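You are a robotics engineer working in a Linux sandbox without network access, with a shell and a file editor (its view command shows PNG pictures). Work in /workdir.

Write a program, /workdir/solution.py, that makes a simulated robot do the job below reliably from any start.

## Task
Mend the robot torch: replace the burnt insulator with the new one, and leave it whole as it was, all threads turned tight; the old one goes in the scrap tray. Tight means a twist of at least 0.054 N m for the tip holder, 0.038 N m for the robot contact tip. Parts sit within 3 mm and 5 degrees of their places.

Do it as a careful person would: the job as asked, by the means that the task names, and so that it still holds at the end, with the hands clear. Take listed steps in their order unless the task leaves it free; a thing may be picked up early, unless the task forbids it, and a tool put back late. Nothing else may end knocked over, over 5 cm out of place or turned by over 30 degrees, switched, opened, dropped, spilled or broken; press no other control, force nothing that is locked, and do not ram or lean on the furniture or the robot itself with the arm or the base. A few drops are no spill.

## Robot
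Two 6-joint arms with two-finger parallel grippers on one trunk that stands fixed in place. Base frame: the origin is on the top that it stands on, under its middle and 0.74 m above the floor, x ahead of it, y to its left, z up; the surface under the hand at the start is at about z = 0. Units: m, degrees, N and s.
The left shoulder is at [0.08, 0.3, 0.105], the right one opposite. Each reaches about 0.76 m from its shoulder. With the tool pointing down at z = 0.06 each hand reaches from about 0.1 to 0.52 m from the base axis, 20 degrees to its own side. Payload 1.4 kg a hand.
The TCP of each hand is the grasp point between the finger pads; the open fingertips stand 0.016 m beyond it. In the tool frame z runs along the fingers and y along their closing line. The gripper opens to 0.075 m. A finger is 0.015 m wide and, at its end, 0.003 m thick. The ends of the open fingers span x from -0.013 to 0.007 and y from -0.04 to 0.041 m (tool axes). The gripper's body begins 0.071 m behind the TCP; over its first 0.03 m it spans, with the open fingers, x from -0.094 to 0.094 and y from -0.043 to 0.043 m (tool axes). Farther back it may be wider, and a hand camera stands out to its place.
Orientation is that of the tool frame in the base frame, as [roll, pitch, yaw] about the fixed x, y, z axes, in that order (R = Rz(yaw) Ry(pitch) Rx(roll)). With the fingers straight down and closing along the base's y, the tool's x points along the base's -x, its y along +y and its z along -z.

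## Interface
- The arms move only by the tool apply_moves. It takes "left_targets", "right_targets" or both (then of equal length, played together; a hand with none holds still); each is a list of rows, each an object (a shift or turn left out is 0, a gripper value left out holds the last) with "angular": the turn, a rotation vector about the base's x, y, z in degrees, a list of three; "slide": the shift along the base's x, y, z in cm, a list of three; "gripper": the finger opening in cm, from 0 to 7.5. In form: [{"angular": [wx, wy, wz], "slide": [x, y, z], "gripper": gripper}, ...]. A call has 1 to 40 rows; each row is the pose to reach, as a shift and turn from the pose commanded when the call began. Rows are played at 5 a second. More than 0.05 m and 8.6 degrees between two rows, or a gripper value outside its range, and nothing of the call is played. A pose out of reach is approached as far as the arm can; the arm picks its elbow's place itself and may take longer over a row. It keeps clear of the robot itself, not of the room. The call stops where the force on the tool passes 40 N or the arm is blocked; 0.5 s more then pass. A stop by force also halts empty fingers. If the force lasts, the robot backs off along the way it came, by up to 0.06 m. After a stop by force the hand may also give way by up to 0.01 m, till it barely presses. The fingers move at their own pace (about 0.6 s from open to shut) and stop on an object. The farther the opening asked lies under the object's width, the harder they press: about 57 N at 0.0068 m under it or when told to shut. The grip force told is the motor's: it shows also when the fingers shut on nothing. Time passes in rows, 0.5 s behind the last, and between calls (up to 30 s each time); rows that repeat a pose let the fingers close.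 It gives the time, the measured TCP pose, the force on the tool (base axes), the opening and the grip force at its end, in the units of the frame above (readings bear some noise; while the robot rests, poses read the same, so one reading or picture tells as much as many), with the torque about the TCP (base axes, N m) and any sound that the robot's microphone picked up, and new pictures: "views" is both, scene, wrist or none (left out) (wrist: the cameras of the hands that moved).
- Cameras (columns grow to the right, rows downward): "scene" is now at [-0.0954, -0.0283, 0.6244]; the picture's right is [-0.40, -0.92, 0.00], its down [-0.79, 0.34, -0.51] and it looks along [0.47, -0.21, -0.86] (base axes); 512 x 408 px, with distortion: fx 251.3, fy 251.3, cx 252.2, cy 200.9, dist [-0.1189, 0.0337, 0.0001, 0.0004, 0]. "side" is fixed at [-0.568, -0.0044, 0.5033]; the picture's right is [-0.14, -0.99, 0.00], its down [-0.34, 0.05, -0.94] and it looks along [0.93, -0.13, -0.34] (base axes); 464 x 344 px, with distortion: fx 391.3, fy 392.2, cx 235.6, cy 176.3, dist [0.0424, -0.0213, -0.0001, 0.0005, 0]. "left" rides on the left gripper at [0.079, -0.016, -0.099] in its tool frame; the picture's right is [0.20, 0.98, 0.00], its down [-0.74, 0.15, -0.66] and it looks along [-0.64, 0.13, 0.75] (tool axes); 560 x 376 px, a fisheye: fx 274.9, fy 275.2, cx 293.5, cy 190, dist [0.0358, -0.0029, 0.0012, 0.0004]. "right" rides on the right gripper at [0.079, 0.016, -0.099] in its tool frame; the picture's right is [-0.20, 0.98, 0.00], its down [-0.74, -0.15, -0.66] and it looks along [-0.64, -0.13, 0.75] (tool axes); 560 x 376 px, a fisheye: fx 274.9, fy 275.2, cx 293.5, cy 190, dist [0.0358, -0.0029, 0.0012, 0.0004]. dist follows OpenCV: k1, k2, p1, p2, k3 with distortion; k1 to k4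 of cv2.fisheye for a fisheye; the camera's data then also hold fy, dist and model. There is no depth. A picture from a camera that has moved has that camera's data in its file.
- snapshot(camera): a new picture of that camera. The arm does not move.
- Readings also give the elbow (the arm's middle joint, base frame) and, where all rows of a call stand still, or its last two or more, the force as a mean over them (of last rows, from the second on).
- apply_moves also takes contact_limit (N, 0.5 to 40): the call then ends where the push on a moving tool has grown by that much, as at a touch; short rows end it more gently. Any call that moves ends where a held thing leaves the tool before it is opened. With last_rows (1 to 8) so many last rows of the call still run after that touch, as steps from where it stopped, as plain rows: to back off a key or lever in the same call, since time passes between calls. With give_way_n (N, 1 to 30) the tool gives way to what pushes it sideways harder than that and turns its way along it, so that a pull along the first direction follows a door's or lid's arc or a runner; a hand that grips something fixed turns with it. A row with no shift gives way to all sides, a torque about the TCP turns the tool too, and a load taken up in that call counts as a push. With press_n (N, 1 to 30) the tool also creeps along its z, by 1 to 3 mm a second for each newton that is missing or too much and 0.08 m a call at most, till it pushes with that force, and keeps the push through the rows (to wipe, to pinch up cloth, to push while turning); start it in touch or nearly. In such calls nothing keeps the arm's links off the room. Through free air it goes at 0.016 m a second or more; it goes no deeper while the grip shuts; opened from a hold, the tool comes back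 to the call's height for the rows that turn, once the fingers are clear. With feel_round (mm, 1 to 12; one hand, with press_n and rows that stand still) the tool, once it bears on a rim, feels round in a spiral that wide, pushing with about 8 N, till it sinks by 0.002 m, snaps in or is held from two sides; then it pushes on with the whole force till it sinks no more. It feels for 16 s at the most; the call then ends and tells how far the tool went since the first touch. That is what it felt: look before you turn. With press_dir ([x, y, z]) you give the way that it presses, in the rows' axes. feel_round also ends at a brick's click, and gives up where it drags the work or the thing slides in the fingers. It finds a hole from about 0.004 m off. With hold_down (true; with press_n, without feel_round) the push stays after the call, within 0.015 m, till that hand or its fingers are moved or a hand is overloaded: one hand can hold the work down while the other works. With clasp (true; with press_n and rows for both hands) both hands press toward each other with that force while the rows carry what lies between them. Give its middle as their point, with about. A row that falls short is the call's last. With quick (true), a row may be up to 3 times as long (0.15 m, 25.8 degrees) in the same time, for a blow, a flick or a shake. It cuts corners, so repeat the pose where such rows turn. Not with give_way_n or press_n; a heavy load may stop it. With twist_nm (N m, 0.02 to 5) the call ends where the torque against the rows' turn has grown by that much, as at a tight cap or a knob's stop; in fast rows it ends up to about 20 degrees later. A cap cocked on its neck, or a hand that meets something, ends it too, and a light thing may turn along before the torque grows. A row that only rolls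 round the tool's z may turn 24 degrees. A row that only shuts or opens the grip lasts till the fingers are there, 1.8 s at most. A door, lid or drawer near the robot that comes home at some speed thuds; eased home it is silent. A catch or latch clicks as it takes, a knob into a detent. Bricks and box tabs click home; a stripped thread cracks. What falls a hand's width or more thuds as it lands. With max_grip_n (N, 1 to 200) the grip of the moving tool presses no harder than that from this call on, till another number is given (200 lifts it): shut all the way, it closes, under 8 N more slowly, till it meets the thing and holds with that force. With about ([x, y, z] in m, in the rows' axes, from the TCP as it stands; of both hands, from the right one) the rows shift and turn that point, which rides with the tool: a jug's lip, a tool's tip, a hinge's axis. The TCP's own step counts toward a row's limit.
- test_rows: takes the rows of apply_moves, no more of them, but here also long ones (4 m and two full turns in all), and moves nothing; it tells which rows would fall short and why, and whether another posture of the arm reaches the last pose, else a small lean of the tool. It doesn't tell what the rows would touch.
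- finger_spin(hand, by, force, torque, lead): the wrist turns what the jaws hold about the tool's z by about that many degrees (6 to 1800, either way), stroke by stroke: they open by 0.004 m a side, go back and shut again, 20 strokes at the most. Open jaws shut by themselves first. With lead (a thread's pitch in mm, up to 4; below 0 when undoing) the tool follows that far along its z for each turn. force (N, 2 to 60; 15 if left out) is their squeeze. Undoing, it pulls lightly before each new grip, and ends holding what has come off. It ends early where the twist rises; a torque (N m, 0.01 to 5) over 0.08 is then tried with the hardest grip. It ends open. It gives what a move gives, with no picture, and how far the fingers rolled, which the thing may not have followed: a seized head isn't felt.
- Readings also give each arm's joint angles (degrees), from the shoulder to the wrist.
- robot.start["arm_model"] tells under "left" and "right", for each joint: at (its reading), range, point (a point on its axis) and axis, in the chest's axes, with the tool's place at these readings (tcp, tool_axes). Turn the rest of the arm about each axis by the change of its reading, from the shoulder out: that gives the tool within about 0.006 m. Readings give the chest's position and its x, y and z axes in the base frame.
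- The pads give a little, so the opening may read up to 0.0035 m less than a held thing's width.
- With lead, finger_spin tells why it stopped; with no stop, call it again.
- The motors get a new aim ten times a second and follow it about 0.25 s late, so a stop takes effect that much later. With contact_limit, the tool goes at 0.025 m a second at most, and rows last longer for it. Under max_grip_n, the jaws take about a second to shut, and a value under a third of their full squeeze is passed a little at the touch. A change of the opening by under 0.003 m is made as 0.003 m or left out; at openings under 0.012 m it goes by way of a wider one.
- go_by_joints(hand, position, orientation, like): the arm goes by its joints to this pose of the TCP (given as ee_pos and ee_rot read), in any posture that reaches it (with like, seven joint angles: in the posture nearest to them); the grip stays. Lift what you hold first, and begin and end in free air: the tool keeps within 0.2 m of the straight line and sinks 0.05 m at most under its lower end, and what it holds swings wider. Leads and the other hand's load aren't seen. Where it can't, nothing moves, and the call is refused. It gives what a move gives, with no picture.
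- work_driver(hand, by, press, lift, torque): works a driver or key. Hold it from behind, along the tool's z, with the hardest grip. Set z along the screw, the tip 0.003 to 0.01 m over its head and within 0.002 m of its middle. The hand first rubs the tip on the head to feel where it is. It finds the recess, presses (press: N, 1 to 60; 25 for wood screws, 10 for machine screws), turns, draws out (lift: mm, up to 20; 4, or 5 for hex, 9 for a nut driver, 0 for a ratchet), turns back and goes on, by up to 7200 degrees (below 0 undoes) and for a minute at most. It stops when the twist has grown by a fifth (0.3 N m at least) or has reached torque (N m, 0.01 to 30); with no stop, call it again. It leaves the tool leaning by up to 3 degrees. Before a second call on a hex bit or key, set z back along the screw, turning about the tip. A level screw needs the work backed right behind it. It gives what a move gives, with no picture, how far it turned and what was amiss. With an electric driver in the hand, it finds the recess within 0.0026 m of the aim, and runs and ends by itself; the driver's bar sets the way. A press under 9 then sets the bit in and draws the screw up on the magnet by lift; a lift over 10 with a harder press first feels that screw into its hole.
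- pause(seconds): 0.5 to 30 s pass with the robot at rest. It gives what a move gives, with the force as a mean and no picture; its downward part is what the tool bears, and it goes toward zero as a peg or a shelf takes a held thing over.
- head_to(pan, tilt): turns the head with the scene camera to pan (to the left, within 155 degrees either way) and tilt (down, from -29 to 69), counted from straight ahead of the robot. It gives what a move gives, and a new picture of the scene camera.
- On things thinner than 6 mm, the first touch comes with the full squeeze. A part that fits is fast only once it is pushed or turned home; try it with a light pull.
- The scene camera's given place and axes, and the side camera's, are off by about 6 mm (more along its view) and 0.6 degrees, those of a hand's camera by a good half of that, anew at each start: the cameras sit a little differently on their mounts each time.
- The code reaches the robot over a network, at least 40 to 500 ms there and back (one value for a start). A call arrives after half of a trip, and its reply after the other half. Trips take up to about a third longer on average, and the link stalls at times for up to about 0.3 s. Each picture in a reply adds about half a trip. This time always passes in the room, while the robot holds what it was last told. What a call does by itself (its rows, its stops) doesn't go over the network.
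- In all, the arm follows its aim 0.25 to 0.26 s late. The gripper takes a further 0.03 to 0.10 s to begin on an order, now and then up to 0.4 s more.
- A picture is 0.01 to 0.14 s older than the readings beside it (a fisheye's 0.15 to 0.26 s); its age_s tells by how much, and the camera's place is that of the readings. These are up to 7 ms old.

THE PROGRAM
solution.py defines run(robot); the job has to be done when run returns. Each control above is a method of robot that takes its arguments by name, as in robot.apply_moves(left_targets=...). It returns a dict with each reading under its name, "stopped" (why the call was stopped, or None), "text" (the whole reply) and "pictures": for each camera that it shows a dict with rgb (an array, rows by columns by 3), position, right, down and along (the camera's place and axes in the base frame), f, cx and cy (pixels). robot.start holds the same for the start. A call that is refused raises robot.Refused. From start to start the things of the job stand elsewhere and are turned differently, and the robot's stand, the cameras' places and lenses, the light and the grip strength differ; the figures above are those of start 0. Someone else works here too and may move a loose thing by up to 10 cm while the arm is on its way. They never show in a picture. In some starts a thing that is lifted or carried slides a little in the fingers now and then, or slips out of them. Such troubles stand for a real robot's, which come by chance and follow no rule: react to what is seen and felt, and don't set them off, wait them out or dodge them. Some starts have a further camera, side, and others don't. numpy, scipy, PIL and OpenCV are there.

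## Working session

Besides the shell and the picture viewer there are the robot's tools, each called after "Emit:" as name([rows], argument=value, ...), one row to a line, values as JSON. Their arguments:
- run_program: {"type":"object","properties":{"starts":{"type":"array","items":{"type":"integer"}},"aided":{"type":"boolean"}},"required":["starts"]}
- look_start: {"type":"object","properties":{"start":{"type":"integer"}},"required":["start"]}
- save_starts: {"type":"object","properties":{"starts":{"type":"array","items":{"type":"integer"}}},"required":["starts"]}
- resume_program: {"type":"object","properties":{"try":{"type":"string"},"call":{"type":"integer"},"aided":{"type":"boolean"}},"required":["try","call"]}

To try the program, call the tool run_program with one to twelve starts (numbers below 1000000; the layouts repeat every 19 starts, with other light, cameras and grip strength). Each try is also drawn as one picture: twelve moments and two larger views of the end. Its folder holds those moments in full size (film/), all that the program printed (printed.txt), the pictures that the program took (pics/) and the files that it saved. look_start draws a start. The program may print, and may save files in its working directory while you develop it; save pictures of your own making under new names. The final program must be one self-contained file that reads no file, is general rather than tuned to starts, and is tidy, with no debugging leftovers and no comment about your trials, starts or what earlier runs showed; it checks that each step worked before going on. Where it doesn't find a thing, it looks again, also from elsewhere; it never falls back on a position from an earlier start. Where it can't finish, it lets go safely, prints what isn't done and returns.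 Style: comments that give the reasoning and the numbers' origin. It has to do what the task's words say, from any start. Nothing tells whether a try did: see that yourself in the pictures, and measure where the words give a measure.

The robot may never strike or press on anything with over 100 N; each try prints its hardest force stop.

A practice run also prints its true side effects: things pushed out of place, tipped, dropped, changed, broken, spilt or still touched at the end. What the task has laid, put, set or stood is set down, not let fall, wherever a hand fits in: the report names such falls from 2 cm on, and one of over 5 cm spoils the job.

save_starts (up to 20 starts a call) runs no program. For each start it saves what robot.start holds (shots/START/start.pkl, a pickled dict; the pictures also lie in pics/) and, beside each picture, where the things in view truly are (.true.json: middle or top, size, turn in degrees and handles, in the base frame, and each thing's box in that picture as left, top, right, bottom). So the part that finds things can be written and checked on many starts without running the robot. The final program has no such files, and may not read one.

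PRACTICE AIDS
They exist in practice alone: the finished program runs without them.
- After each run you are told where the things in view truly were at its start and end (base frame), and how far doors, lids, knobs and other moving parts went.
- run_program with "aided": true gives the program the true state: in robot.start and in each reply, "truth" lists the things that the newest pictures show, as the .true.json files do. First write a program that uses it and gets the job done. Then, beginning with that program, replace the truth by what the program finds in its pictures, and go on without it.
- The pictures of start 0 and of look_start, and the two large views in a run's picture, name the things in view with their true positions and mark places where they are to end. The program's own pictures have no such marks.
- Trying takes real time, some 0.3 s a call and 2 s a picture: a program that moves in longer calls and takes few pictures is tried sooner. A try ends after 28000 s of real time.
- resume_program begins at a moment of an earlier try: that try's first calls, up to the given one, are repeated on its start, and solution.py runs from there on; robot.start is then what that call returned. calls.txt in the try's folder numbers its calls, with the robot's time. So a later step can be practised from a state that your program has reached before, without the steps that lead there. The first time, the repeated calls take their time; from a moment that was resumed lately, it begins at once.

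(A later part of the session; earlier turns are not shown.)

```bash
cd /workdir; cat src/g_job.py
```

```text
# ---------------------------------------------------------------- the job

class Job:
    SPREAD = 14 * MM  # how much wider than a part the fingers open
    PITCH = 1.25 * MM  # the holder's thread, M8
    FREE = 4 * MM  # how far above its seat the holder rests when its thread is out
    NEST = 9 * MM  # the height of the holder's foot when it stands in the parked diffuser
    # Viewpoints for the calibration, round the nozzle: outward, leftward, height, yaw, lean, the lean's direction.
    # They move every joint both ways and keep the fingertips 2 cm above the nozzle.
    VIEWPOINTS = [(-0.03, 0.0, 0.19, 0, 20, 0), (-0.08, 0.06, 0.20, -35, 25, -20), (0.03, 0.09, 0.22, -70, 30, -10),
                  (0.0, 0.04, 0.185, -75, 12, 0), (-0.12, 0.0, 0.24, 0, 25, 0), (-0.10, -0.02, 0.18, 10, 5, 0),
                  (-0.08, -0.06, 0.20, 35, 25, 25), (0.0, -0.04, 0.185, 75, 12, 0), (0.03, -0.09, 0.22, 70, 30, 10),
                  (0.0, 0.0, 0.26, 0, 35, 0), (-0.04, 0.02, 0.185, -20, 35, 15), (-0.02, -0.01, 0.185, 20, 20, -20)]

    def __init__(self, robot):
        self.robot = robot
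        self.room = Room()
        self.hand = self.hold = self.torch = self.tray = None
        self.feet, self.axes = {}, {}  # of the parts that are not in the hand
        self.goal, self.failed = None, []  # the pose last made for, and those at which this step has gone astray
        self.screwed = True  # whether the holder is in its thread
        self.flats = 0.0  # a yaw at which the fingers meet flats of the holder's hexagon

    def note(self, part, foot, axis=UP):
        """Keep where a part is. Off the torch it is one more post; on it, it makes the torch higher."""
        self.room.posts.pop(part, None)
        self.feet.pop(part, None)
        if foot is not None:
            self.feet[part], self.axes[part] = foot, axis
            if not self.on_torch(part):
                line = np.linspace(foot, foot + axis * part.height, 1 if self.stands(part) else 7)
                top = foot[2] + part.height if self.stands(part) else line[:, 2].max() + part.radius
                self.room.posts[part] = (line, part.radius, top)
        tops = [foot[2] + other.height for other, foot in self.feet.items() if self.on_torch(other)]
        self.room.posts["torch"] = (self.torch, NOZZLE.radius, max(tops + [HOLDER.mouth]))

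    def on_torch(self, part):
        return self.feet[part][2] > 0.04 and beside(self.feet[part], self.torch) < 0.01

    def stands(self, part):
        return self.axes[part][2] > 0.95

    # ------------------------------------------------------------ moving about

    def outward(self, point):
        return bearing(point - self.hand.chain.foot)

    def clearance(self, p, R, opening, ignore=(), carried=None):
        """The least gap between the hand, in any of these poses, and the room; the further below 0, the more overlap."""
        points = hand_points(opening)
        tips = points[:, 2] > -0.015  # these alone may come down to the table
        if carried is not None:
            points, tips = np.vstack([points, carried.points()]), np.r_[tips, [False] * len(carried.points())]
        points = np.atleast_2d(p)[:, None] + points @ np.reshape(R, (-1, 3, 3)).transpose(0, 2, 1)
        gaps = np.minimum(self.room.gaps(points, ignore), np.where(tips, 1.0, points[..., 2]))
        return gaps.min() if gaps.min() > 0 else -0.02 - 1e-3 * (gaps <= 0).sum(1).max()

    def elbow_room(self, p, R, part, ignore, enough):
        """The open hand's clearance at a part, as far as it matters. It counts less where a try has failed already."""
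        room = min(self.clearance(p, R, part.across + self.SPREAD, ignore), enough)
        failures = sum(beside(p, a) < 0.015 and norm(turn_of(R @ A.T)) < 25 for a, A in self.failed)
        return room * 0.3 ** failures if room > 0 else room - 0.01 * failures

    def way_to(self, p, R, opening):
        """Joint angles up, across and down to a pose, no higher than it takes to pass everything by 18 mm."""
        hand = self.hand
        ends = [hand.pose(), (p, R)]
        # Close to its own base the hand can't rise straight up: it slants outward as it does.
        slants = [max(0.17 - beside(a, hand.chain.foot), 0.0) * heading(self.outward(a)) for a, _ in ends]
        best_gap, best_path = 0.004, None
        for z in np.arange(max(a[2] + norm(slant) for (a, _), slant in zip(ends, slants)), 0.3, 0.015):
            tops = [at_height(a + slant, z) for (a, _), slant in zip(ends, slants)]
            first, last = [(top, hand.leant(top, A)) for top, (_, A) in zip(tops, ends)]
            rows = max(norm(last[0] - first[0]) / 0.025, norm(turn_of(last[1] @ first[1].T)) / 7.5)
            across = np.linspace(hand.joints_for(*first)[0], hand.joints_for(*last)[0], int(rows) + 2)
            path = np.vstack([hand.line(*first, 0.02)[:-1], across, hand.line(p, R, 0.015, start=last)])
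            if np.isfinite(path).all():
                gap = self.clearance(*hand.pose(across), max(hand.width, opening or 0), carried=self.hold)
                if gap > best_gap + 0.5 * MM:
                    best_gap, best_path = gap, path
                if gap > 0.018:
                    break
        return best_path

    def go(self, path, opening=None):
        """Run a free way. The soft arm can be held up without any stop by force, so its arrival is checked too."""
        hand = self.hand
        stopped = hand.follow(path, opening=opening)
        self.check_grip()
        if stopped != "out of reach" and (stopped or norm(hand.pose()[0] - hand.pose(path[-1])[0]) > 0.015):
            hand.follow(path[np.abs(path - hand.q).max(1).argmin()::-1], free=False)
            raise Astray("the hand was held up on its way")

    def travel(self, p, R, opening=None):
        self.goal = p, R
        path = self.way_to(p, self.hand.leant(p, R), opening)
        if path is None:
            raise Astray("there is no clear way for the hand")
        self.go(path, opening)

    def step_back(self, rise):
        """Raise the hand."""
        p, R = self.hand.pose()
        p = p + rise * UP + max(0.17 - beside(p, self.hand.chain.foot), 0.0) * heading(self.outward(p)) * rise
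        self.hand.move(p, self.hand.leant(p, R), 0.008)

    def best_yaw(self, hold, foot, rise, ignore):
        """(merit, yaw) for taking or leaving a part at this foot and `rise` above it; the merit is mostly clearance."""
        out = self.outward(foot)
        most = 105 if beside(foot, self.hand.chain.foot) > 0.14 else 60  # nearer, the wrist would meet the arm
        yaws = out + np.arange(-most, most + 1, 15.0)
        p, R = (np.array(a) for a in zip(*[hold.pose(foot, yaw) for yaw in yaws]))
        q = self.hand.joints_for(p - 3 * MM * UP, R) + self.hand.joints_for(p + rise * UP, R)
        # A part that has to be laid down should lie across the arm's direction: there the wrist leans farthest.
        liking = -0.006 * (hold.tilt > 45) * np.abs(R @ hold.axis @ heading(out)) - 2e-5 * np.abs(yaws - out)
        options = [(self.elbow_room(p[k], R[k], hold.part, ignore, 0.02) + liking[k], yaws[k])
                   for k in np.flatnonzero(np.isfinite(q[:, 0]))]
        return max(options, default=(-np.inf, out))

    # ------------------------------------------------------------ looking

    def look(self):
        view = self.hand.look()
        if self.hold is not None:
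            part = self.hold.part
            view.carried = silhouette(view, view.tool_p + view.tool_R @ (self.hold.foot - 0.01 * self.hold.axis),
                                      view.tool_R @ self.hold.axis, part.radius + 4 * MM, part.height + 0.015)
        return view

    def look_at(self, point, distance, aside=0.0, ignore=()):
        """A picture with the fingers pointing at a point, from about `aside` degrees off the arm's own direction."""
        hand, out = self.hand, self.outward(point)
        at, axes = hand.camera()
        # The hand can't stand over a point close to its own base, but the wide lens sees that from beside.
        aim = point + max(0.18 - beside(point, hand.chain.foot), 0.0) * heading(out)
        options = itertools.product((0.0, 0.03, 0.06, 0.1), range(-90, 91, 15), (8, 20, 35, -8, -25))
        for more, yaw, lean in sorted(options, key=lambda o: o[0] / 0.03 + (abs(o[1] - aside) + abs(o[2] - 8)) / 30):
            R = tool_axes(out + yaw, lean)
            # A part in the fingers would hide what they point at, so they then point past it.
            p = aim - (distance + more) * R[:, 2] - 0.03 * (self.hold is not None) * R[:, 0]
            sight_line = np.linspace(p + R @ at, point, 30)
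            right, down, along = (point - sight_line[0]) @ R @ axes
            if (abs(right) < 0.8 * along and abs(down) < 0.5 * along and hand.reaches(p, R)
                    and self.clearance(p, R, hand.width, carried=self.hold) > 0.012
                    and self.room.gaps(sight_line[sight_line[:, 2] > Room.CLAMP], ignore).min(initial=1) > 0):
                path = self.way_to(p, R, None)
                if path is not None:
                    self.go(path)
                    return self.look()
        return None

    def scene(self, pan=None):
        reply = self.robot.snapshot(camera="scene") if pan is None else self.robot.head_to(pan=float(pan), tilt=60.0)
        return View(reply["pictures"]["scene"])

    def look_around(self, place):
        """Pictures from higher up: of a place from three sides, then of the table all round the arm."""
        spots = [(place, aside) for aside in (0, 75, -75)]
        spots += [(self.hand.chain.foot + 0.2 * heading(self.outward(self.torch) + swing), aside)
                  for swing, aside in ((0, 0), (40, 60), (-40, -60), (80, 0), (-80, 0))]
        for spot, aside in spots:
            view = self.look_at(at_height(spot, 0.06), 0.11, aside)
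            if view is not None:
                yield view
            # The hand now stands elsewhere, so the head may see what it hid.
            yield self.scene(bearing(spot))

    def survey(self):
        """Find the torch, calibrate the arm on its side of the table, and find the new insulator and the tray."""
        scenes = [View(self.robot.start["pictures"]["scene"])]
        pan = self.robot.start["head pan, tilt"][0]
        for swing in (0, 25, -25, 50, -50, None):
            found = part_blobs(scenes[-1], NOZZLE, NOZZLE.seat + NOZZLE.band.mean())
            if found:
                break
            if swing is None:
                raise Trouble("the torch was not found")
            scenes.append(self.scene(pan + swing))
        self.torch = at_height(found[0], 0.0)
        hand = self.hand = Hand(self.robot, "left" if self.torch[1] > 0 else "right")
        p, R = hand.pose()
        hand.move(at_height(p, 0.195), hand.leant(at_height(p, 0.205), R), opening=0.075)
        out, views = self.outward(self.torch), []
        for ahead, left, z, yaw, lean, toward in self.VIEWPOINTS:
            p = self.torch + ahead * heading(out) + left * heading(out + 90) + z * UP
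            q = hand.joints_for(p, hand.leant(p, tool_axes(out + yaw, lean, out + toward)))[0]
            if np.isfinite(q).all():
                hand.follow(np.linspace(hand.q, q, int(np.abs(q - hand.q).max() / 7) + 2)[1:])
                views.append(hand.look())
                if abs(left) > 0.08:
                    scenes.append(self.scene())
        points = calibrate(hand, views)

        # The arm's own frame is off by up to a centimetre and a degree or so: stand it by the nozzle's axis.
        foot = sight(views, NOZZLE, at_height(self.torch, NOZZLE.seat), 0.035)
        if foot is None:
            raise Trouble("the hand's camera did not find the nozzle")
        foot, axis, _ = refit(views, NOZZLE, foot, UP, (5, 5, 5), 2)
        R = turn(np.degrees(np.cross(axis, UP)))
        t = at_height(self.torch, NOZZLE.seat) - R @ foot
        hand.chain.shift(R, t)
        for view in views:
            hand.place(view)

        for part in (NOZZLE, DIFFUSER, HOLDER, BURNT):
            self.note(part, at_height(self.torch, part.seat))
        other = Hand(self.robot, "right" if hand.side == "left" else "left")
        # The robot itself: the head's pole on its foot, both arms' bases, and the idle hand.
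        self.room.posts.update(pole=(np.zeros(3), 0.025, 0.7), socket=(np.zeros(3), 0.06, 0.03),
                               base=(hand.chain.foot, 0.055, 0.25), plate=(hand.chain.foot, 0.07, 0.01),
                               far_base=(other.chain.foot, 0.1, 0.4), idle=(other.pose()[0], 0.11, 0.4))
        self.room.add_points(points @ R.T + t)
        self.room.add_views(scenes)
        self.room.add_views(views)
        for view in itertools.chain(scenes[::-1], self.look_around(self.torch)):
            if self.tray is None:
                self.tray = next(iter(blobs(view, "yellow", 0.012, TRAY_AREA)), None)
            if FRESH not in self.feet:
                self.note(FRESH, next((at_height(p, 0.0) for p in part_blobs(view, FRESH, FRESH.band.mean())), None))
            if self.tray is not None and FRESH in self.feet:
                return
        raise Trouble("the tray was not found" if self.tray is None else "the new insulator was not found")

    def leads(self, view, part, near):
        """Places within reach where a picture shows a part's colour, other parts aside; the nearest come first."""
        taken = view.carried
        for other, (feet, radius, top) in self.room.posts.items():
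            if other is not part and (other == "torch" or other in self.feet):
                taken = taken | silhouette(view, feet * [1, 1, 0], UP, radius, top)
        # Its colour is higher up if it stands than if it lies; the height between suits both.
        points = part_blobs(view, part, (part.band.mean() + part.across / 2) / 2)
        return sorted((p for p in points if not looked_up(view, taken, p) and 0.06 < beside(p, self.hand.chain.foot) < 0.58),
                      key=lambda p: beside(p, near))

    def inspect(self, part, point, floor):
        """Look closely from two sides for a part whose colour may be at a point. Returns the pictures if it is found."""
        views = []
        self.note(part, at_height(point, floor))
        for aside in (-30, 30):
            view = self.look_at(at_height(point, floor + part.height), 0.045, aside, (part,))
            if view is None:
                return None
            views.append(view)
            foot = sight([view], part, at_height(point, floor), 0.014)
            leads = [foot + part.band.mean() * UP] if foot is not None else self.leads(view, part, point)
            if not leads:
                return None
            if beside(leads[0], point) > 0.04 and len(views) == 1:
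                self.note(part, at_height(leads[0], floor))
            point = leads[0]
        pose = find_pose(views, part, point, floor)
        if pose is None:
            return None
        foot, axis = pose
< truncated lines 257-497 >
...f.hold.lift + 0.035 * UP, yaw))
        self.room.add_views([self.check_hold()])
        if self.room.gaps(spot[None])[0] < 0.022:
            raise Astray(f"the place for the {part.name} is taken")
        self.stand_down(spot, yaw)
        self.check_standing(part, 0.0)

    def check_standing(self, part, z):
        self.step_back(0.025)
        foot = sight([self.look()], part, at_height(self.feet[part], z), 8 * MM)
        if foot is None:
            raise Astray(f"the {part.name} is not standing")
        self.note(part, at_height(foot, z))

    def insert(self, axis, mouth, rest, yaw):
        """Feed the held part over or into an edge at height `mouth`, and press it down to `rest` with a few newtons.

        Where it lands on the edge, it is lifted and tried again, at places that spiral out like a
        sunflower's seeds. The soft arm gives outward as it presses, so they start 0.8 mm inward.
        """
        for attempt in range(16):
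            spot = axis - 0.8 * MM * heading(yaw) + 0.65 * MM * np.sqrt(attempt) * heading(yaw + 42.5 + 137.5 * attempt)
            above = at_height(spot, mouth + 3 * MM)
            self.bring(above, yaw, 0.005, free=not attempt)
            if attempt % 3 == 1:
                self.check_hold()
            self.hand.settle(*self.hold.pose(above, yaw), self.hold.foot)
            if self.bring(at_height(spot, mouth - 5.5 * MM), yaw, 0.0015, free=False) < 3 * MM:
                break
        else:
            self.hold.sound = False
            raise Astray(f"the {self.hold.part.name} did not go in")
        axis = (axis + self.held_foot()) / 2
        for press in (2.5 * MM, 6 * MM):
            if self.bring(at_height(axis, rest - press), yaw, free=False) < press + 0.7 * MM:
                break
        self.ease_off(yaw)

    def ease_off(self, yaw):
        """Take the push off the held part, so that the arm doesn't spring when the fingers open, and let go."""
        foot = self.held_foot()
        self.bring(foot - 1.5 * MM * UP, yaw, 0.01, free=False)
        self.let_go(foot)

    def nest(self):
        """Stand the held holder in the parked diffuser, whose bore takes its thread with 2 mm to spare."""
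        self.locate(DIFFUSER)
        foot = self.feet[DIFFUSER]
        room, yaw = self.best_yaw(self.hold, foot + self.NEST * UP, 0.03, (DIFFUSER,))
        if room < 0 or self.hold.tilt > 0 or not self.stands(DIFFUSER):
            return self.park()  # it can just stand by itself
        mouth = foot[2] + DIFFUSER.height
        self.travel(*self.hold.pose(at_height(foot, mouth + 0.014), yaw))
        self.check_hold()
        self.insert(foot, mouth, foot[2] + self.NEST, yaw)
        self.check_standing(HOLDER, foot[2] + self.NEST)

    def put_aside(self):
        return self.nest() if self.hold.part is HOLDER else self.park()

    def put_on(self):
        """Put the held part on the torch; the holder comes to rest on its thread."""
        part = self.hold.part
        rest = part.seat + (self.FREE if part is HOLDER else 0.0)
        yaw = self.best_yaw(self.hold, at_height(self.torch, rest), part.over + 0.008 - rest, ("torch",))[1]
        self.travel(*self.hold.pose(at_height(self.torch, part.over + 0.009), yaw))
        self.check_hold()
        if part.over > part.mouth:
            above = at_height(self.torch, part.over + 0.004)
            self.bring(above, yaw)
            self.hand.settle(*self.hold.pose(above, yaw), self.hold.foot, 1.2 * MM)
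        self.insert(self.torch, part.mouth, rest, yaw)
        self.note(part, at_height(self.torch, max(self.feet[part][2], rest)))
        for _ in range(3 if part is NOZZLE else 1):
            if part is NOZZLE:
                self.push_nozzle()
            self.step_back(0.02)
            if self.sits(part, rest):
                return
        raise Astray(f"the {part.name} is not down on its seat")

    def push_nozzle(self):
        """Grip the nozzle anew, with the fingers upright so that it doesn't jam, and push it through its catch."""
        self.reach_for(NOZZLE, to_carry=False)
        yaw = self.hand.yaw()
        self.close_on(NOZZLE)
        # It snaps in when the aim lies 17 to 24 mm below it, at about 15 N.
        for press in np.array([10, 17, 24, 30]) * MM:
            high = self.bring(at_height(self.torch, NOZZLE.seat - press), yaw, free=False) - press
            if high < 0.7 * MM and press > 0.02:
                break
        self.ease_off(yaw)
        self.note(NOZZLE, at_height(self.torch, NOZZLE.seat))

    def find_tray(self):
        """The middle of the tray's floor, from a close picture."""
        places = itertools.chain([self.tray], (p for view in self.look_around(self.tray)
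                                               for p in blobs(view, "yellow", 0.012, TRAY_AREA)))
        for place in itertools.islice(places, 8):
            for _ in range(3):
                view = self.look_at(at_height(place, 0.01), 0.12)
                if view is None:
                    break
                yellow = looked_up(view, colours(view)["yellow"], self.room.cells + 0.012 * UP).astype(np.uint8)
                depth = distance_transform_edt(cv2.morphologyEx(yellow, cv2.MORPH_CLOSE, np.ones((5, 5)))) * Room.CELL
                if depth.max() < 0.015:
                    break
                middle = self.room.cells[depth > 0.8 * depth.max()].mean(0)
                shift, place = beside(middle, place), middle
                if depth.max() > 0.032 and shift < 0.04:
                    self.room.add_views([view])
                    return at_height(place, TRAY_FLOOR)
        raise Trouble("the tray was not found")

    def scrap(self):
        """Set the burnt insulator down in the middle of the tray."""
        self.tray = self.find_tray()
        # The map counts the tray as solid, so the hand's room is judged with the part on its rim.
        merit, yaw = self.best_yaw(self.hold, self.tray + 0.03 * UP, 0.017, ())
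        if merit == -np.inf:
            raise Astray("the tray is out of reach with this hold")
        self.travel(*self.hold.pose(self.tray + 0.045 * UP, yaw))
        if not in_tray(self.check_hold(), self.tray):
            raise Astray("the tray has been moved")
        self.stand_down(self.tray, yaw)
        self.check_standing(BURNT, TRAY_FLOOR)

    # ------------------------------------------------------------ the threads

    def arc(self, hold, z0, z1, yaw0, yaw1):
        """Joint angles that turn the hand about the torch's axis, with the held foot going from z0 to z1."""
        f = np.linspace(0, 1, int(abs(yaw1 - yaw0) / 7.5) + 2)[1:]
        poses = [hold.pose(at_height(self.torch, z0 + k * (z1 - z0)), yaw0 + k * (yaw1 - yaw0)) for k in f]
        path = self.hand.joints_for(*(np.array(a) for a in zip(*poses)), margin=0.0)
        if not np.isfinite(path).all():
            raise Trouble("the wrist cannot turn that far")
        return path

    def present_yaw(self):
        out = self.outward(self.torch)
        return out + wrap(self.hand.yaw() - out)

    def straddle(self, hold, z, yaw):
        """Bring the open fingers down round the holder on the torch."""
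        p, R = hold.pose(at_height(self.torch, z), yaw)
        self.travel(p + 0.015 * UP, R, opening=HEXAGON + self.SPREAD)
        self.hand.move(p, R, 0.005, contact_limit=10)

    def regrip(self, hold, z, yaw, squeeze):
        """Open just clear of the hexagon's corners, turn to a yaw, and shut again."""
        if self.hand.width < HEXAGON + 6 * MM:
            self.hand.grip(HEXAGON + 10 * MM)
        self.hand.follow(self.arc(hold, z, z, self.present_yaw(), yaw))
        self.hand.grip(0.0, squeeze)
        if not 0.01 < self.hand.width < 0.021:
            raise Trouble("the fingers did not close on the tip holder")

    def stroke_ends(self):
        """Two yaws on the flats, half a turn apart, about the arm's own direction."""
        low = self.outward(self.torch) - 120
        low += (self.flats - low) % 60
        return low, low + 180

    def unscrew(self):
        """Turn the holder out of its thread, tip and all: three turns, and half a one to spare."""
        hand, z, out = self.hand, self.feet[HOLDER][2], self.outward(self.torch)
        self.straddle(ON_HEXAGON, z, out + 20)
        # The fingers shut 2 mm further on the flats than on the corners; three light grips tell where the flats are.
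        wave = 0.0
        for yaw in out + np.array([20, 0, -20]):
            self.regrip(ON_HEXAGON, z, yaw, 8)
            wave -= hand.width * np.exp(6j * np.radians(yaw))
        self.flats = np.degrees(np.angle(wave)) / 6
        low, high = self.stroke_ends()
        for _ in range(7):
            self.regrip(ON_HEXAGON, z, low, 25)
            z0, z = z, min(z + self.PITCH / 2, HOLDER.seat + self.FREE)
            hand.follow(self.arc(ON_HEXAGON, z0, z, low, high), free=False)
        hand.grip(HEXAGON + self.SPREAD)
        self.screwed = False
        self.note(HOLDER, at_height(self.torch, z))

    def twist(self, hold, z, lag, most):
        """Turn clockwise in small steps till the wrist stays `lag` degrees behind its aim. Returns whether it did.

        The wrist's angle is a far finer gauge than its torque reading: 0.14 N m a degree beyond 0.45 of friction.
        """
        hand, start = self.hand, self.present_yaw()
        for yaw in np.arange(start - 3, start - most, -3):
            q = self.arc(hold, z, z, yaw, yaw)[-1]
            hand.send([q + hand.sag + np.sign(q - hand.q) * Hand.FRICTION * [1, 1, 1, 1, 1, 0]] * 2)
            if abs(hand.aim[5] - hand.sag[5] - hand.q[5]) > lag:
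                hand.follow([hand.q], free=False)
                return True
        return False

    def screw_in(self):
        """Put the held holder in and turn it home."""
        hand, z, turned, tight = self.hand, HOLDER.seat + self.FREE, 0.0, False
        self.put_on()
        self.screwed = True
        self.straddle(ON_HEXAGON, z, self.stroke_ends()[1])
        for _ in range(16):
            low, high = self.stroke_ends()
            self.regrip(ON_HEXAGON, z, high, 25)
            # The loose holder turns its flats to the fingers (they read 15.7 mm), unless these meet its corners (17.8).
            if hand.width > HEXAGON:
                self.flats += 20
                continue
            z0, z = z, max(z - self.PITCH / 2, HOLDER.seat)
            press = 2.5 * MM if turned < 300 else 0.0  # a light push makes the thread catch
            snug = hand.follow(self.arc(ON_HEXAGON, z0 - press, z - press, high, low), free=False, twist_nm=0.05)
            self.flats = self.present_yaw()
            turned += high - self.flats
            if snug:
                # The last stretch takes 0.1 N m and ends at a hard stop. 2.3 degrees are 0.26 N m; twice that does no harm.
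                self.regrip(ON_HEXAGON, z, self.stroke_ends()[1], 40)
                tight = self.twist(ON_HEXAGON, z, 2.3, 60)
                self.flats = self.present_yaw()
                if tight:
                    break
        hand.grip(HEXAGON + self.SPREAD)
        self.step_back(0.033)
        if not (self.sits(HOLDER, HOLDER.seat) and tight and turned > 700):
            raise Astray("the tip holder did not come tight on its seat")

    def tighten_tip(self):
        """The tip was never undone; a twist of about 0.09 N m on it makes sure that it is tight."""
        yaw = self.outward(self.torch) + 40
        self.straddle(ON_TIP, HOLDER.seat, yaw)
        for _ in range(8):
            self.regrip(ON_TIP, HOLDER.seat, yaw, 40)
            tight = self.twist(ON_TIP, HOLDER.seat, 1.1, 80)
            self.hand.grip(HEXAGON + self.SPREAD)
            if tight:
                return
        raise Trouble("the contact tip did not come tight")

    # ------------------------------------------------------------ the whole

    def shift(self, part, leave):
        """Take a part and leave it somewhere. Whatever goes astray, the step goes on from how things then stand."""
        self.failed = []
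        for _ in range(14):
            try:
                if self.hold is None:
                    views = [] if self.on_torch(part) else self.locate(part)
                    if part is BURNT and views and in_tray(views[-1], self.feet[part]):
                        return
                    if part is HOLDER and not self.stands(part):
                        # It will need the diffuser to stand in, and may have knocked that over.
                        self.locate(DIFFUSER)
                        if not self.stands(DIFFUSER):
                            self.shift(DIFFUSER, self.put_aside)
                            continue
                    self.take(part, views)
                if leave == self.put_aside or (self.delivers(self.hold) and (self.hold.sound or part is BURNT)):
                    return leave()
                self.put_aside()  # to take it anew with a better hold
            except Astray as trouble:
                print(f"Trying again: {trouble}.")
                self.failed += [self.goal] * (self.goal is not None)
        raise Trouble(f"the {part.name} kept going astray")

    def steps(self):
        return [("find the torch and the parts", self.survey),
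                ("take off the nozzle", lambda: self.shift(NOZZLE, self.put_aside)),
                ("take off the diffuser", lambda: self.shift(DIFFUSER, self.put_aside)),
                ("unscrew the tip holder", lambda: self.shift(HOLDER, self.put_aside)),
                ("put the burnt insulator in the tray", lambda: self.shift(BURNT, self.scrap)),
                ("fit the new insulator", lambda: self.shift(FRESH, self.put_on)),
                ("screw in the tip holder", lambda: self.shift(HOLDER, self.screw_in)),
                ("tighten the contact tip", self.tighten_tip),
                ("fit the diffuser", lambda: self.shift(DIFFUSER, self.put_on)),
                ("push on the nozzle", lambda: self.shift(NOZZLE, self.put_on))]

    def withdraw(self):
        """Set down what the hand holds, and raise it clear."""
        for _ in range(3):
            if self.hold is not None:
                try:
                    self.put_aside()
                except Trouble as trouble:
                    print(f"While letting go: {trouble}.")
        if self.hand is not None and self.hold is None:
            self.hand.grip(min(self.hand.width + self.SPREAD, 0.075))
            self.step_back(max(0.19 - self.hand.pose()[0][2], 0.0))


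def run(robot):
    job = Job(robot)
    steps = job.steps()
    try:
        while steps:
            steps[0][1]()
            steps.pop(0)
        print("The torch is mended.")
    except (Trouble, robot.Refused) as trouble:
        print(f"Stopped: {trouble}. Not done: {'; '.join(name for name, _ in steps)}.")
    try:
        job.withdraw()
    except (Trouble, robot.Refused) as trouble:
        print(f"The hand could not be cleared: {trouble}.")
```

```bash
cd /workdir; sed -n 255,500p src/g_job.py
```

```text
            return None
        foot, axis = pose
        # The two views tell the height to about 2 mm; where it is that near the expected one, that is the better guess.
        above = foot[2] - floor if axis[2] > 0.95 else foot[2] + axis[2] * part.lying_pinch - part.across / 2
        if above < 4 * MM:
            ray = views[-1].p - foot - axis * part.band.mean()
            foot = foot - ray * above / ray[2]
        self.note(part, foot, axis)
        self.room.add_views(views, part)
        return views

    def locate(self, part):
        """Find a loose part, standing or lying: where it was, else anywhere. Returns close pictures of it."""
        last = self.feet[part]
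        middle = last + self.axes[part] * part.band.mean()
        floor = last[2] if self.stands(part) else 0.0
        if beside(last, self.torch) < 0.03:
            # Lost over the torch, it may have dropped onto it.
            z = self.height_on_torch(part, self.look_at(at_height(self.torch, part.seat + part.height + 0.01), 0.045))
            if z is not None:
                self.note(part, at_height(self.torch, z))
                return []
        tried = []
        for point in itertools.chain([middle], (p for view in self.look_around(middle) for p in self.leads(view, part, middle))):
            if sum(beside(point, other) < 0.03 for other in tried) < 2 and len(tried) < 16:
                tried.append(point)
                views = self.inspect(part, point, floor)
                if views is not None:
                    return views
        raise Trouble(f"the {part.name} was not found")

    def height_on_torch(self, part, view):
        """The height of a part's foot on the torch's axis, as a picture shows it; None if it isn't there."""
        if view is None:
            return None
        foot = best_place(view, part, at_height(self.torch, part.seat), np.arange(-3, 24, 0.5)[:, None] * MM * UP)[1]
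        foot, _, share = refit([view], part, foot, UP, (0.4, 0.4, 3))
        return foot[2] if share > 0.35 else None

    def sits(self, part, rest):
        """Whether a part on the torch is down to its rest; in doubt, a second look from aside decides.

        Pictures of well seated parts read from 1 mm low to 2.7 mm high; a nozzle short of its catch is 5 mm high.
        """
        z = self.height_on_torch(part, self.look())
        if z is None or z > rest + 3.3 * MM:
            z = self.height_on_torch(part, self.look_at(at_height(self.torch, rest + part.height), 0.035, 45, ("torch",)))
        if z is None:
            self.note(part, self.torch)
            raise Astray(f"the {part.name} is not on the torch")
        self.note(part, at_height(self.torch, z if z > rest + 3.3 * MM else rest))
        return z <= rest + 3.3 * MM

    # ------------------------------------------------------------ taking

    def check_grip(self):
        told = "left the tool" in (self.hand.reply["stopped"] or "")
        if self.hold is not None and (told or self.hand.width < 0.4 * self.hold.part.across):
            part, below = self.hold.part, at_height(self.held_foot(), 0.0)
            self.hold = None
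            self.note(part, below)
            raise Astray(f"the {part.name} left the fingers")

    def check_hold(self):
        """Look at the part in the fingers. If it has slid, all that was planned for it is void. Returns the picture."""
        view, before = self.look(), self.hold
        self.check_grip()
        self.hold = before.as_seen(view)
        if self.hold is not before:
            raise Astray(f"the {before.part.name} has slid in the fingers")
        return view

    def held_foot(self):
        p, R = self.hand.pose()
        return p + R @ self.hold.foot

    def delivers(self, hold):
        """Whether the arm, with this hold, reaches high enough over the torch or far enough over the tray."""
        goal = at_height(self.torch, hold.part.over + 0.012)
        if hold.part is BURNT:
            goal = at_height(self.tray + 0.02 * heading(self.outward(self.tray)), 0.055)
        return self.hand.reaches(*hold.pose(goal, self.outward(goal)))

    def standing_grasp(self, part, to_carry):
        """The tool's pose on an upright part: clear of its neighbours and, if it can be, fit to deliver the part."""
        foot, options = self.feet[part], []
        ignore = ("torch",) if self.on_torch(part) else (part, DIFFUSER) if part is HOLDER else (part,)
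        rise = part.over + 0.008 - foot[2] if self.on_torch(part) and to_carry else 0.02
        for lean in (6, 10, 14, 18, 24, 31, 38, -5, -15, -23, -31):
            hold = Hold.planned(part, lean)
            merit, yaw = self.best_yaw(hold, foot, rise, ignore)
            # A hold that can't deliver costs a detour by a free place, which is still better than a tight squeeze.
            detour = 0.017 * (to_carry and not self.delivers(hold))
            options.append((merit - 1e-4 * abs(lean) - detour, hold.pose(foot, yaw)))
        return max(options, key=lambda option: option[0])

    def lying_grasp(self, part, foot, axis):
        """(merit, pose, foot, axis): the tool across a lying part, leant so that the wrist can then stand the part up.

        The merit is above 0 if it can. A ring stands on either end, so foot and axis may come back reversed.
        """
        ends = [(foot, axis)] + [(foot + axis * part.height, -axis)] * int(part.height < 2 * part.radius)
        options = [(-np.inf, None, foot, axis)]
        for about, lean in itertools.product((0, 180), range(-35, 36, 5)):
            R = tool_axes(bearing(axis) + about, lean)
            # The fingertips reach past the axis, but stay 1 mm above the ground.
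            past = min(4 * MM, part.across / 2 - MM - Hold.CORNER * abs(np.sin(np.radians(lean))))
            p = foot + axis * part.lying_pinch - past * UP - R @ Hold.PINCH
            if self.hand.reaches(np.array([p, p + 0.025 * UP]), R):
                room = self.elbow_room(p, R, part, (part,), 0.009)
                for end, along in ends:
                    hold = Hold(part, R.T @ (end - p), R.T @ along)
                    # Holds that lean back can be set down at fewer places.
                    cost = 0.0065 if hold.tilt > 45 else 5e-5 * hold.tilt + 0.001 * (hold.lean < 0)
                    options.append((room - 0.003 - cost - 1e-5 * abs(hold.lean), (p, R), end, along))
        return max(options, key=lambda option: option[0])

    def reach_for(self, part, views=(), to_carry=True):
        """Bring the open fingers round a part. A last picture from just above it, with `views`, sets the aim."""
        hand = self.hand
        if self.stands(part):
            merit, pose = self.standing_grasp(part, to_carry)
        else:
            merit, pose, *lie = self.lying_grasp(part, self.feet[part], self.axes[part])
            self.note(part, *lie)
        if merit == -np.inf:
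            raise Trouble(f"the {part.name} is out of the arm's reach")
        (p, R), foot, axis = pose, self.feet[part], self.axes[part]
        opening = part.across + self.SPREAD
        if part is not NOZZLE and self.clearance(p, R, opening, (part,)) < min(self.clearance(p, R, opening, (part, NOZZLE)), 0):
            self.shift(NOZZLE, self.put_aside)
            raise Astray(f"the nozzle stood too close to the {part.name}")
        self.travel(p + 0.015 * UP, R, opening)
        if views:
            view = self.look()
            if self.stands(part):
                sightings = [(v, sight([v], part, foot, 4 * MM)) for v in (*views, view)]
                there = sightings[-1][1] is not None
                new = intersect([s for s in sightings if s[1] is not None], foot[2]) if there else foot, UP
            else:
                guess = best_place(view, part, foot, square_of_shifts(4 * MM, 0.7 * MM), axis)[1]
                *new, share = refit([view], part, guess, axis, (2, 2, 0.6), 2)
                there = share > 0.35
            if not there:
                raise Astray(f"the {part.name} has been moved")
            self.note(part, *new)
            p = p + new[0] - foot + (new[1] - axis) * part.lying_pinch
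        if hand.move(p, R, 0.005, contact_limit=10) and hand.pose()[0][2] > p[2] + 3 * MM:
            self.step_back(0.015)
            raise Astray(f"the fingers met something on their way to the {part.name}")
        hand.settle(p, R, Hold.PINCH, 0.7 * MM)

    def close_on(self, part):
        """Shut the fingers on a part, and work out its place in them from where the arm has come to rest."""
        hand = self.hand
        hand.grip(0.0, part.squeeze)
        if not -3.5 * MM < hand.width - part.across < 2 * MM:
            hand.grip(max(hand.width, part.across) + self.SPREAD)
            raise Astray(f"the fingers did not close on the {part.name}")
        p, R = hand.pose()
        # The fingers centre the part between them.
        foot, axis = R.T @ (self.feet[part] - p) * [1, 0, 1], unit(R.T @ self.axes[part] * [1, 0, 1])
        self.hold = Hold(part, foot, axis, self.stands(part))
        self.note(part, None)

    def bring(self, foot, yaw, step=0.004, **options):
        """Move the held part's foot to a point. Returns how far above it the foot has stayed."""
        R = self.hand.leant(*self.hold.pose(foot, yaw))
        self.hand.move(foot - R @ self.hold.foot, R, step, **options)
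        self.check_grip()
        return self.held_foot()[2] - foot[2]

    def take(self, part, views):
        """Grip a part and lift it clear of what it rests on."""
        if part is HOLDER and self.screwed:
            self.unscrew()
        self.reach_for(part, views)
        foot, on_torch, yaw = self.feet[part], self.on_torch(part), self.hand.yaw()
        self.close_on(part)
        if on_torch:
            # The arm is about 1 N/mm stiff. The nozzle's catch lets go at 17 N; all else is loose, or held by 2 N.
            pull = 0.035 if part is NOZZLE else 0.01
            if self.bring(foot + pull * UP, yaw, free=False) < -0.6 * pull:
                self.bring(foot, yaw, free=False)
                self.let_go(foot)
                self.screwed |= part is HOLDER
                raise Astray(f"the {part.name} did not come off")
            self.bring(at_height(foot, max(part.over + 0.007, foot[2] + pull)), yaw, 0.007, free=False)
        else:
            self.step_back(0.022)
        self.check_hold()

    # ------------------------------------------------------------ leaving

    def let_go(self, foot):
        hold, self.hold = self.hold, None
        self.hand.grip(hold.part.across + self.SPREAD)
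        self.note(hold.part, foot, UP if hold.tilt < 45 else self.hand.pose()[1] @ hold.axis)

    def stand_down(self, spot, yaw):
        """Lower the held part till it bears on something (the arm stays behind its aim), and let go of it."""
        rest = spot + self.hold.lift
        self.bring(rest + 5 * MM * UP, yaw, 0.005)
        self.check_hold()
        for depth in np.arange(2, 21, 3) * MM:
            if self.bring(rest - depth * UP, yaw, 0.002, free=False) > 1.5 * MM:
                break
        self.let_go(at_height(self.held_foot(), spot[2] if self.hold.tilt < 45 else rest[2]))

    def free_spot(self):
        """A bare place and a yaw to stand the held part, near the torch but out of the way of all later moves."""
        hold, base = self.hold, self.hand.chain.foot
        grid = np.array([base + r * heading(self.outward(self.torch) + a)
                         for r in np.arange(0.17, 0.4, 0.012) for a in np.arange(-75, 76, 3)])
        others = [self.tray, self.torch, np.zeros(3)] + [f for part, f in self.feet.items() if not self.on_torch(part)]
        # The hand reaches 0.11 m out from what it holds; 5 cm of bare table is room for the fingers.
        bare = self.room.gaps(grid)
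        merit = np.minimum(beside(grid, others), 0.135) + 2 * np.minimum(bare, 0.05) - 0.1 * beside(grid, self.torch)
        if not hold.sound:
            merit -= 0.5 * beside(grid, self.held_foot())  # a doubtful hold is not carried far
        tried, best = [np.zeros(3)], (0.002, None)
        for k in np.argsort(-merit):
            if bare[k] > 0.03 and beside(grid[k], tried) > 0.02:
                tried.append(grid[k])
                room, yaw = self.best_yaw(hold, grid[k] + hold.lift, 0.04, ())
                if hold.part is DIFFUSER:
                    room = min(room, self.best_yaw(Hold.planned(HOLDER, 6), grid[k] + self.NEST * UP, 0.03, ())[0])
                if hold.tilt > 45 and room > best[0]:
                    axis = unit(hold.pose(grid[k], yaw)[1] @ hold.axis * [1, 1, 0])
                    if self.lying_grasp(hold.part, grid[k] + hold.lift, axis)[0] < 0:
                        room = min(room, 0.0021)
                best = max(best, (room, (grid[k], yaw)), key=lambda option: option[0])
                if room > 0.008:
                    break
        if best[1] is None:
            raise Trouble(f"there is no free place for the {hold.part.name}")
        return best[1]

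    def park(self):
        """Stand the held part on the table."""
        part = self.hold.part
        spot, yaw = self.free_spot()
        self.travel(*self.hold.pose(spot + self.hold.lift + 0.035 * UP, yaw))
        self.room.add_views([self.check_hold()])
        if self.room.gaps(spot[None])[0] < 0.022:
            raise Astray(f"the place for the {part.name} is taken")
```

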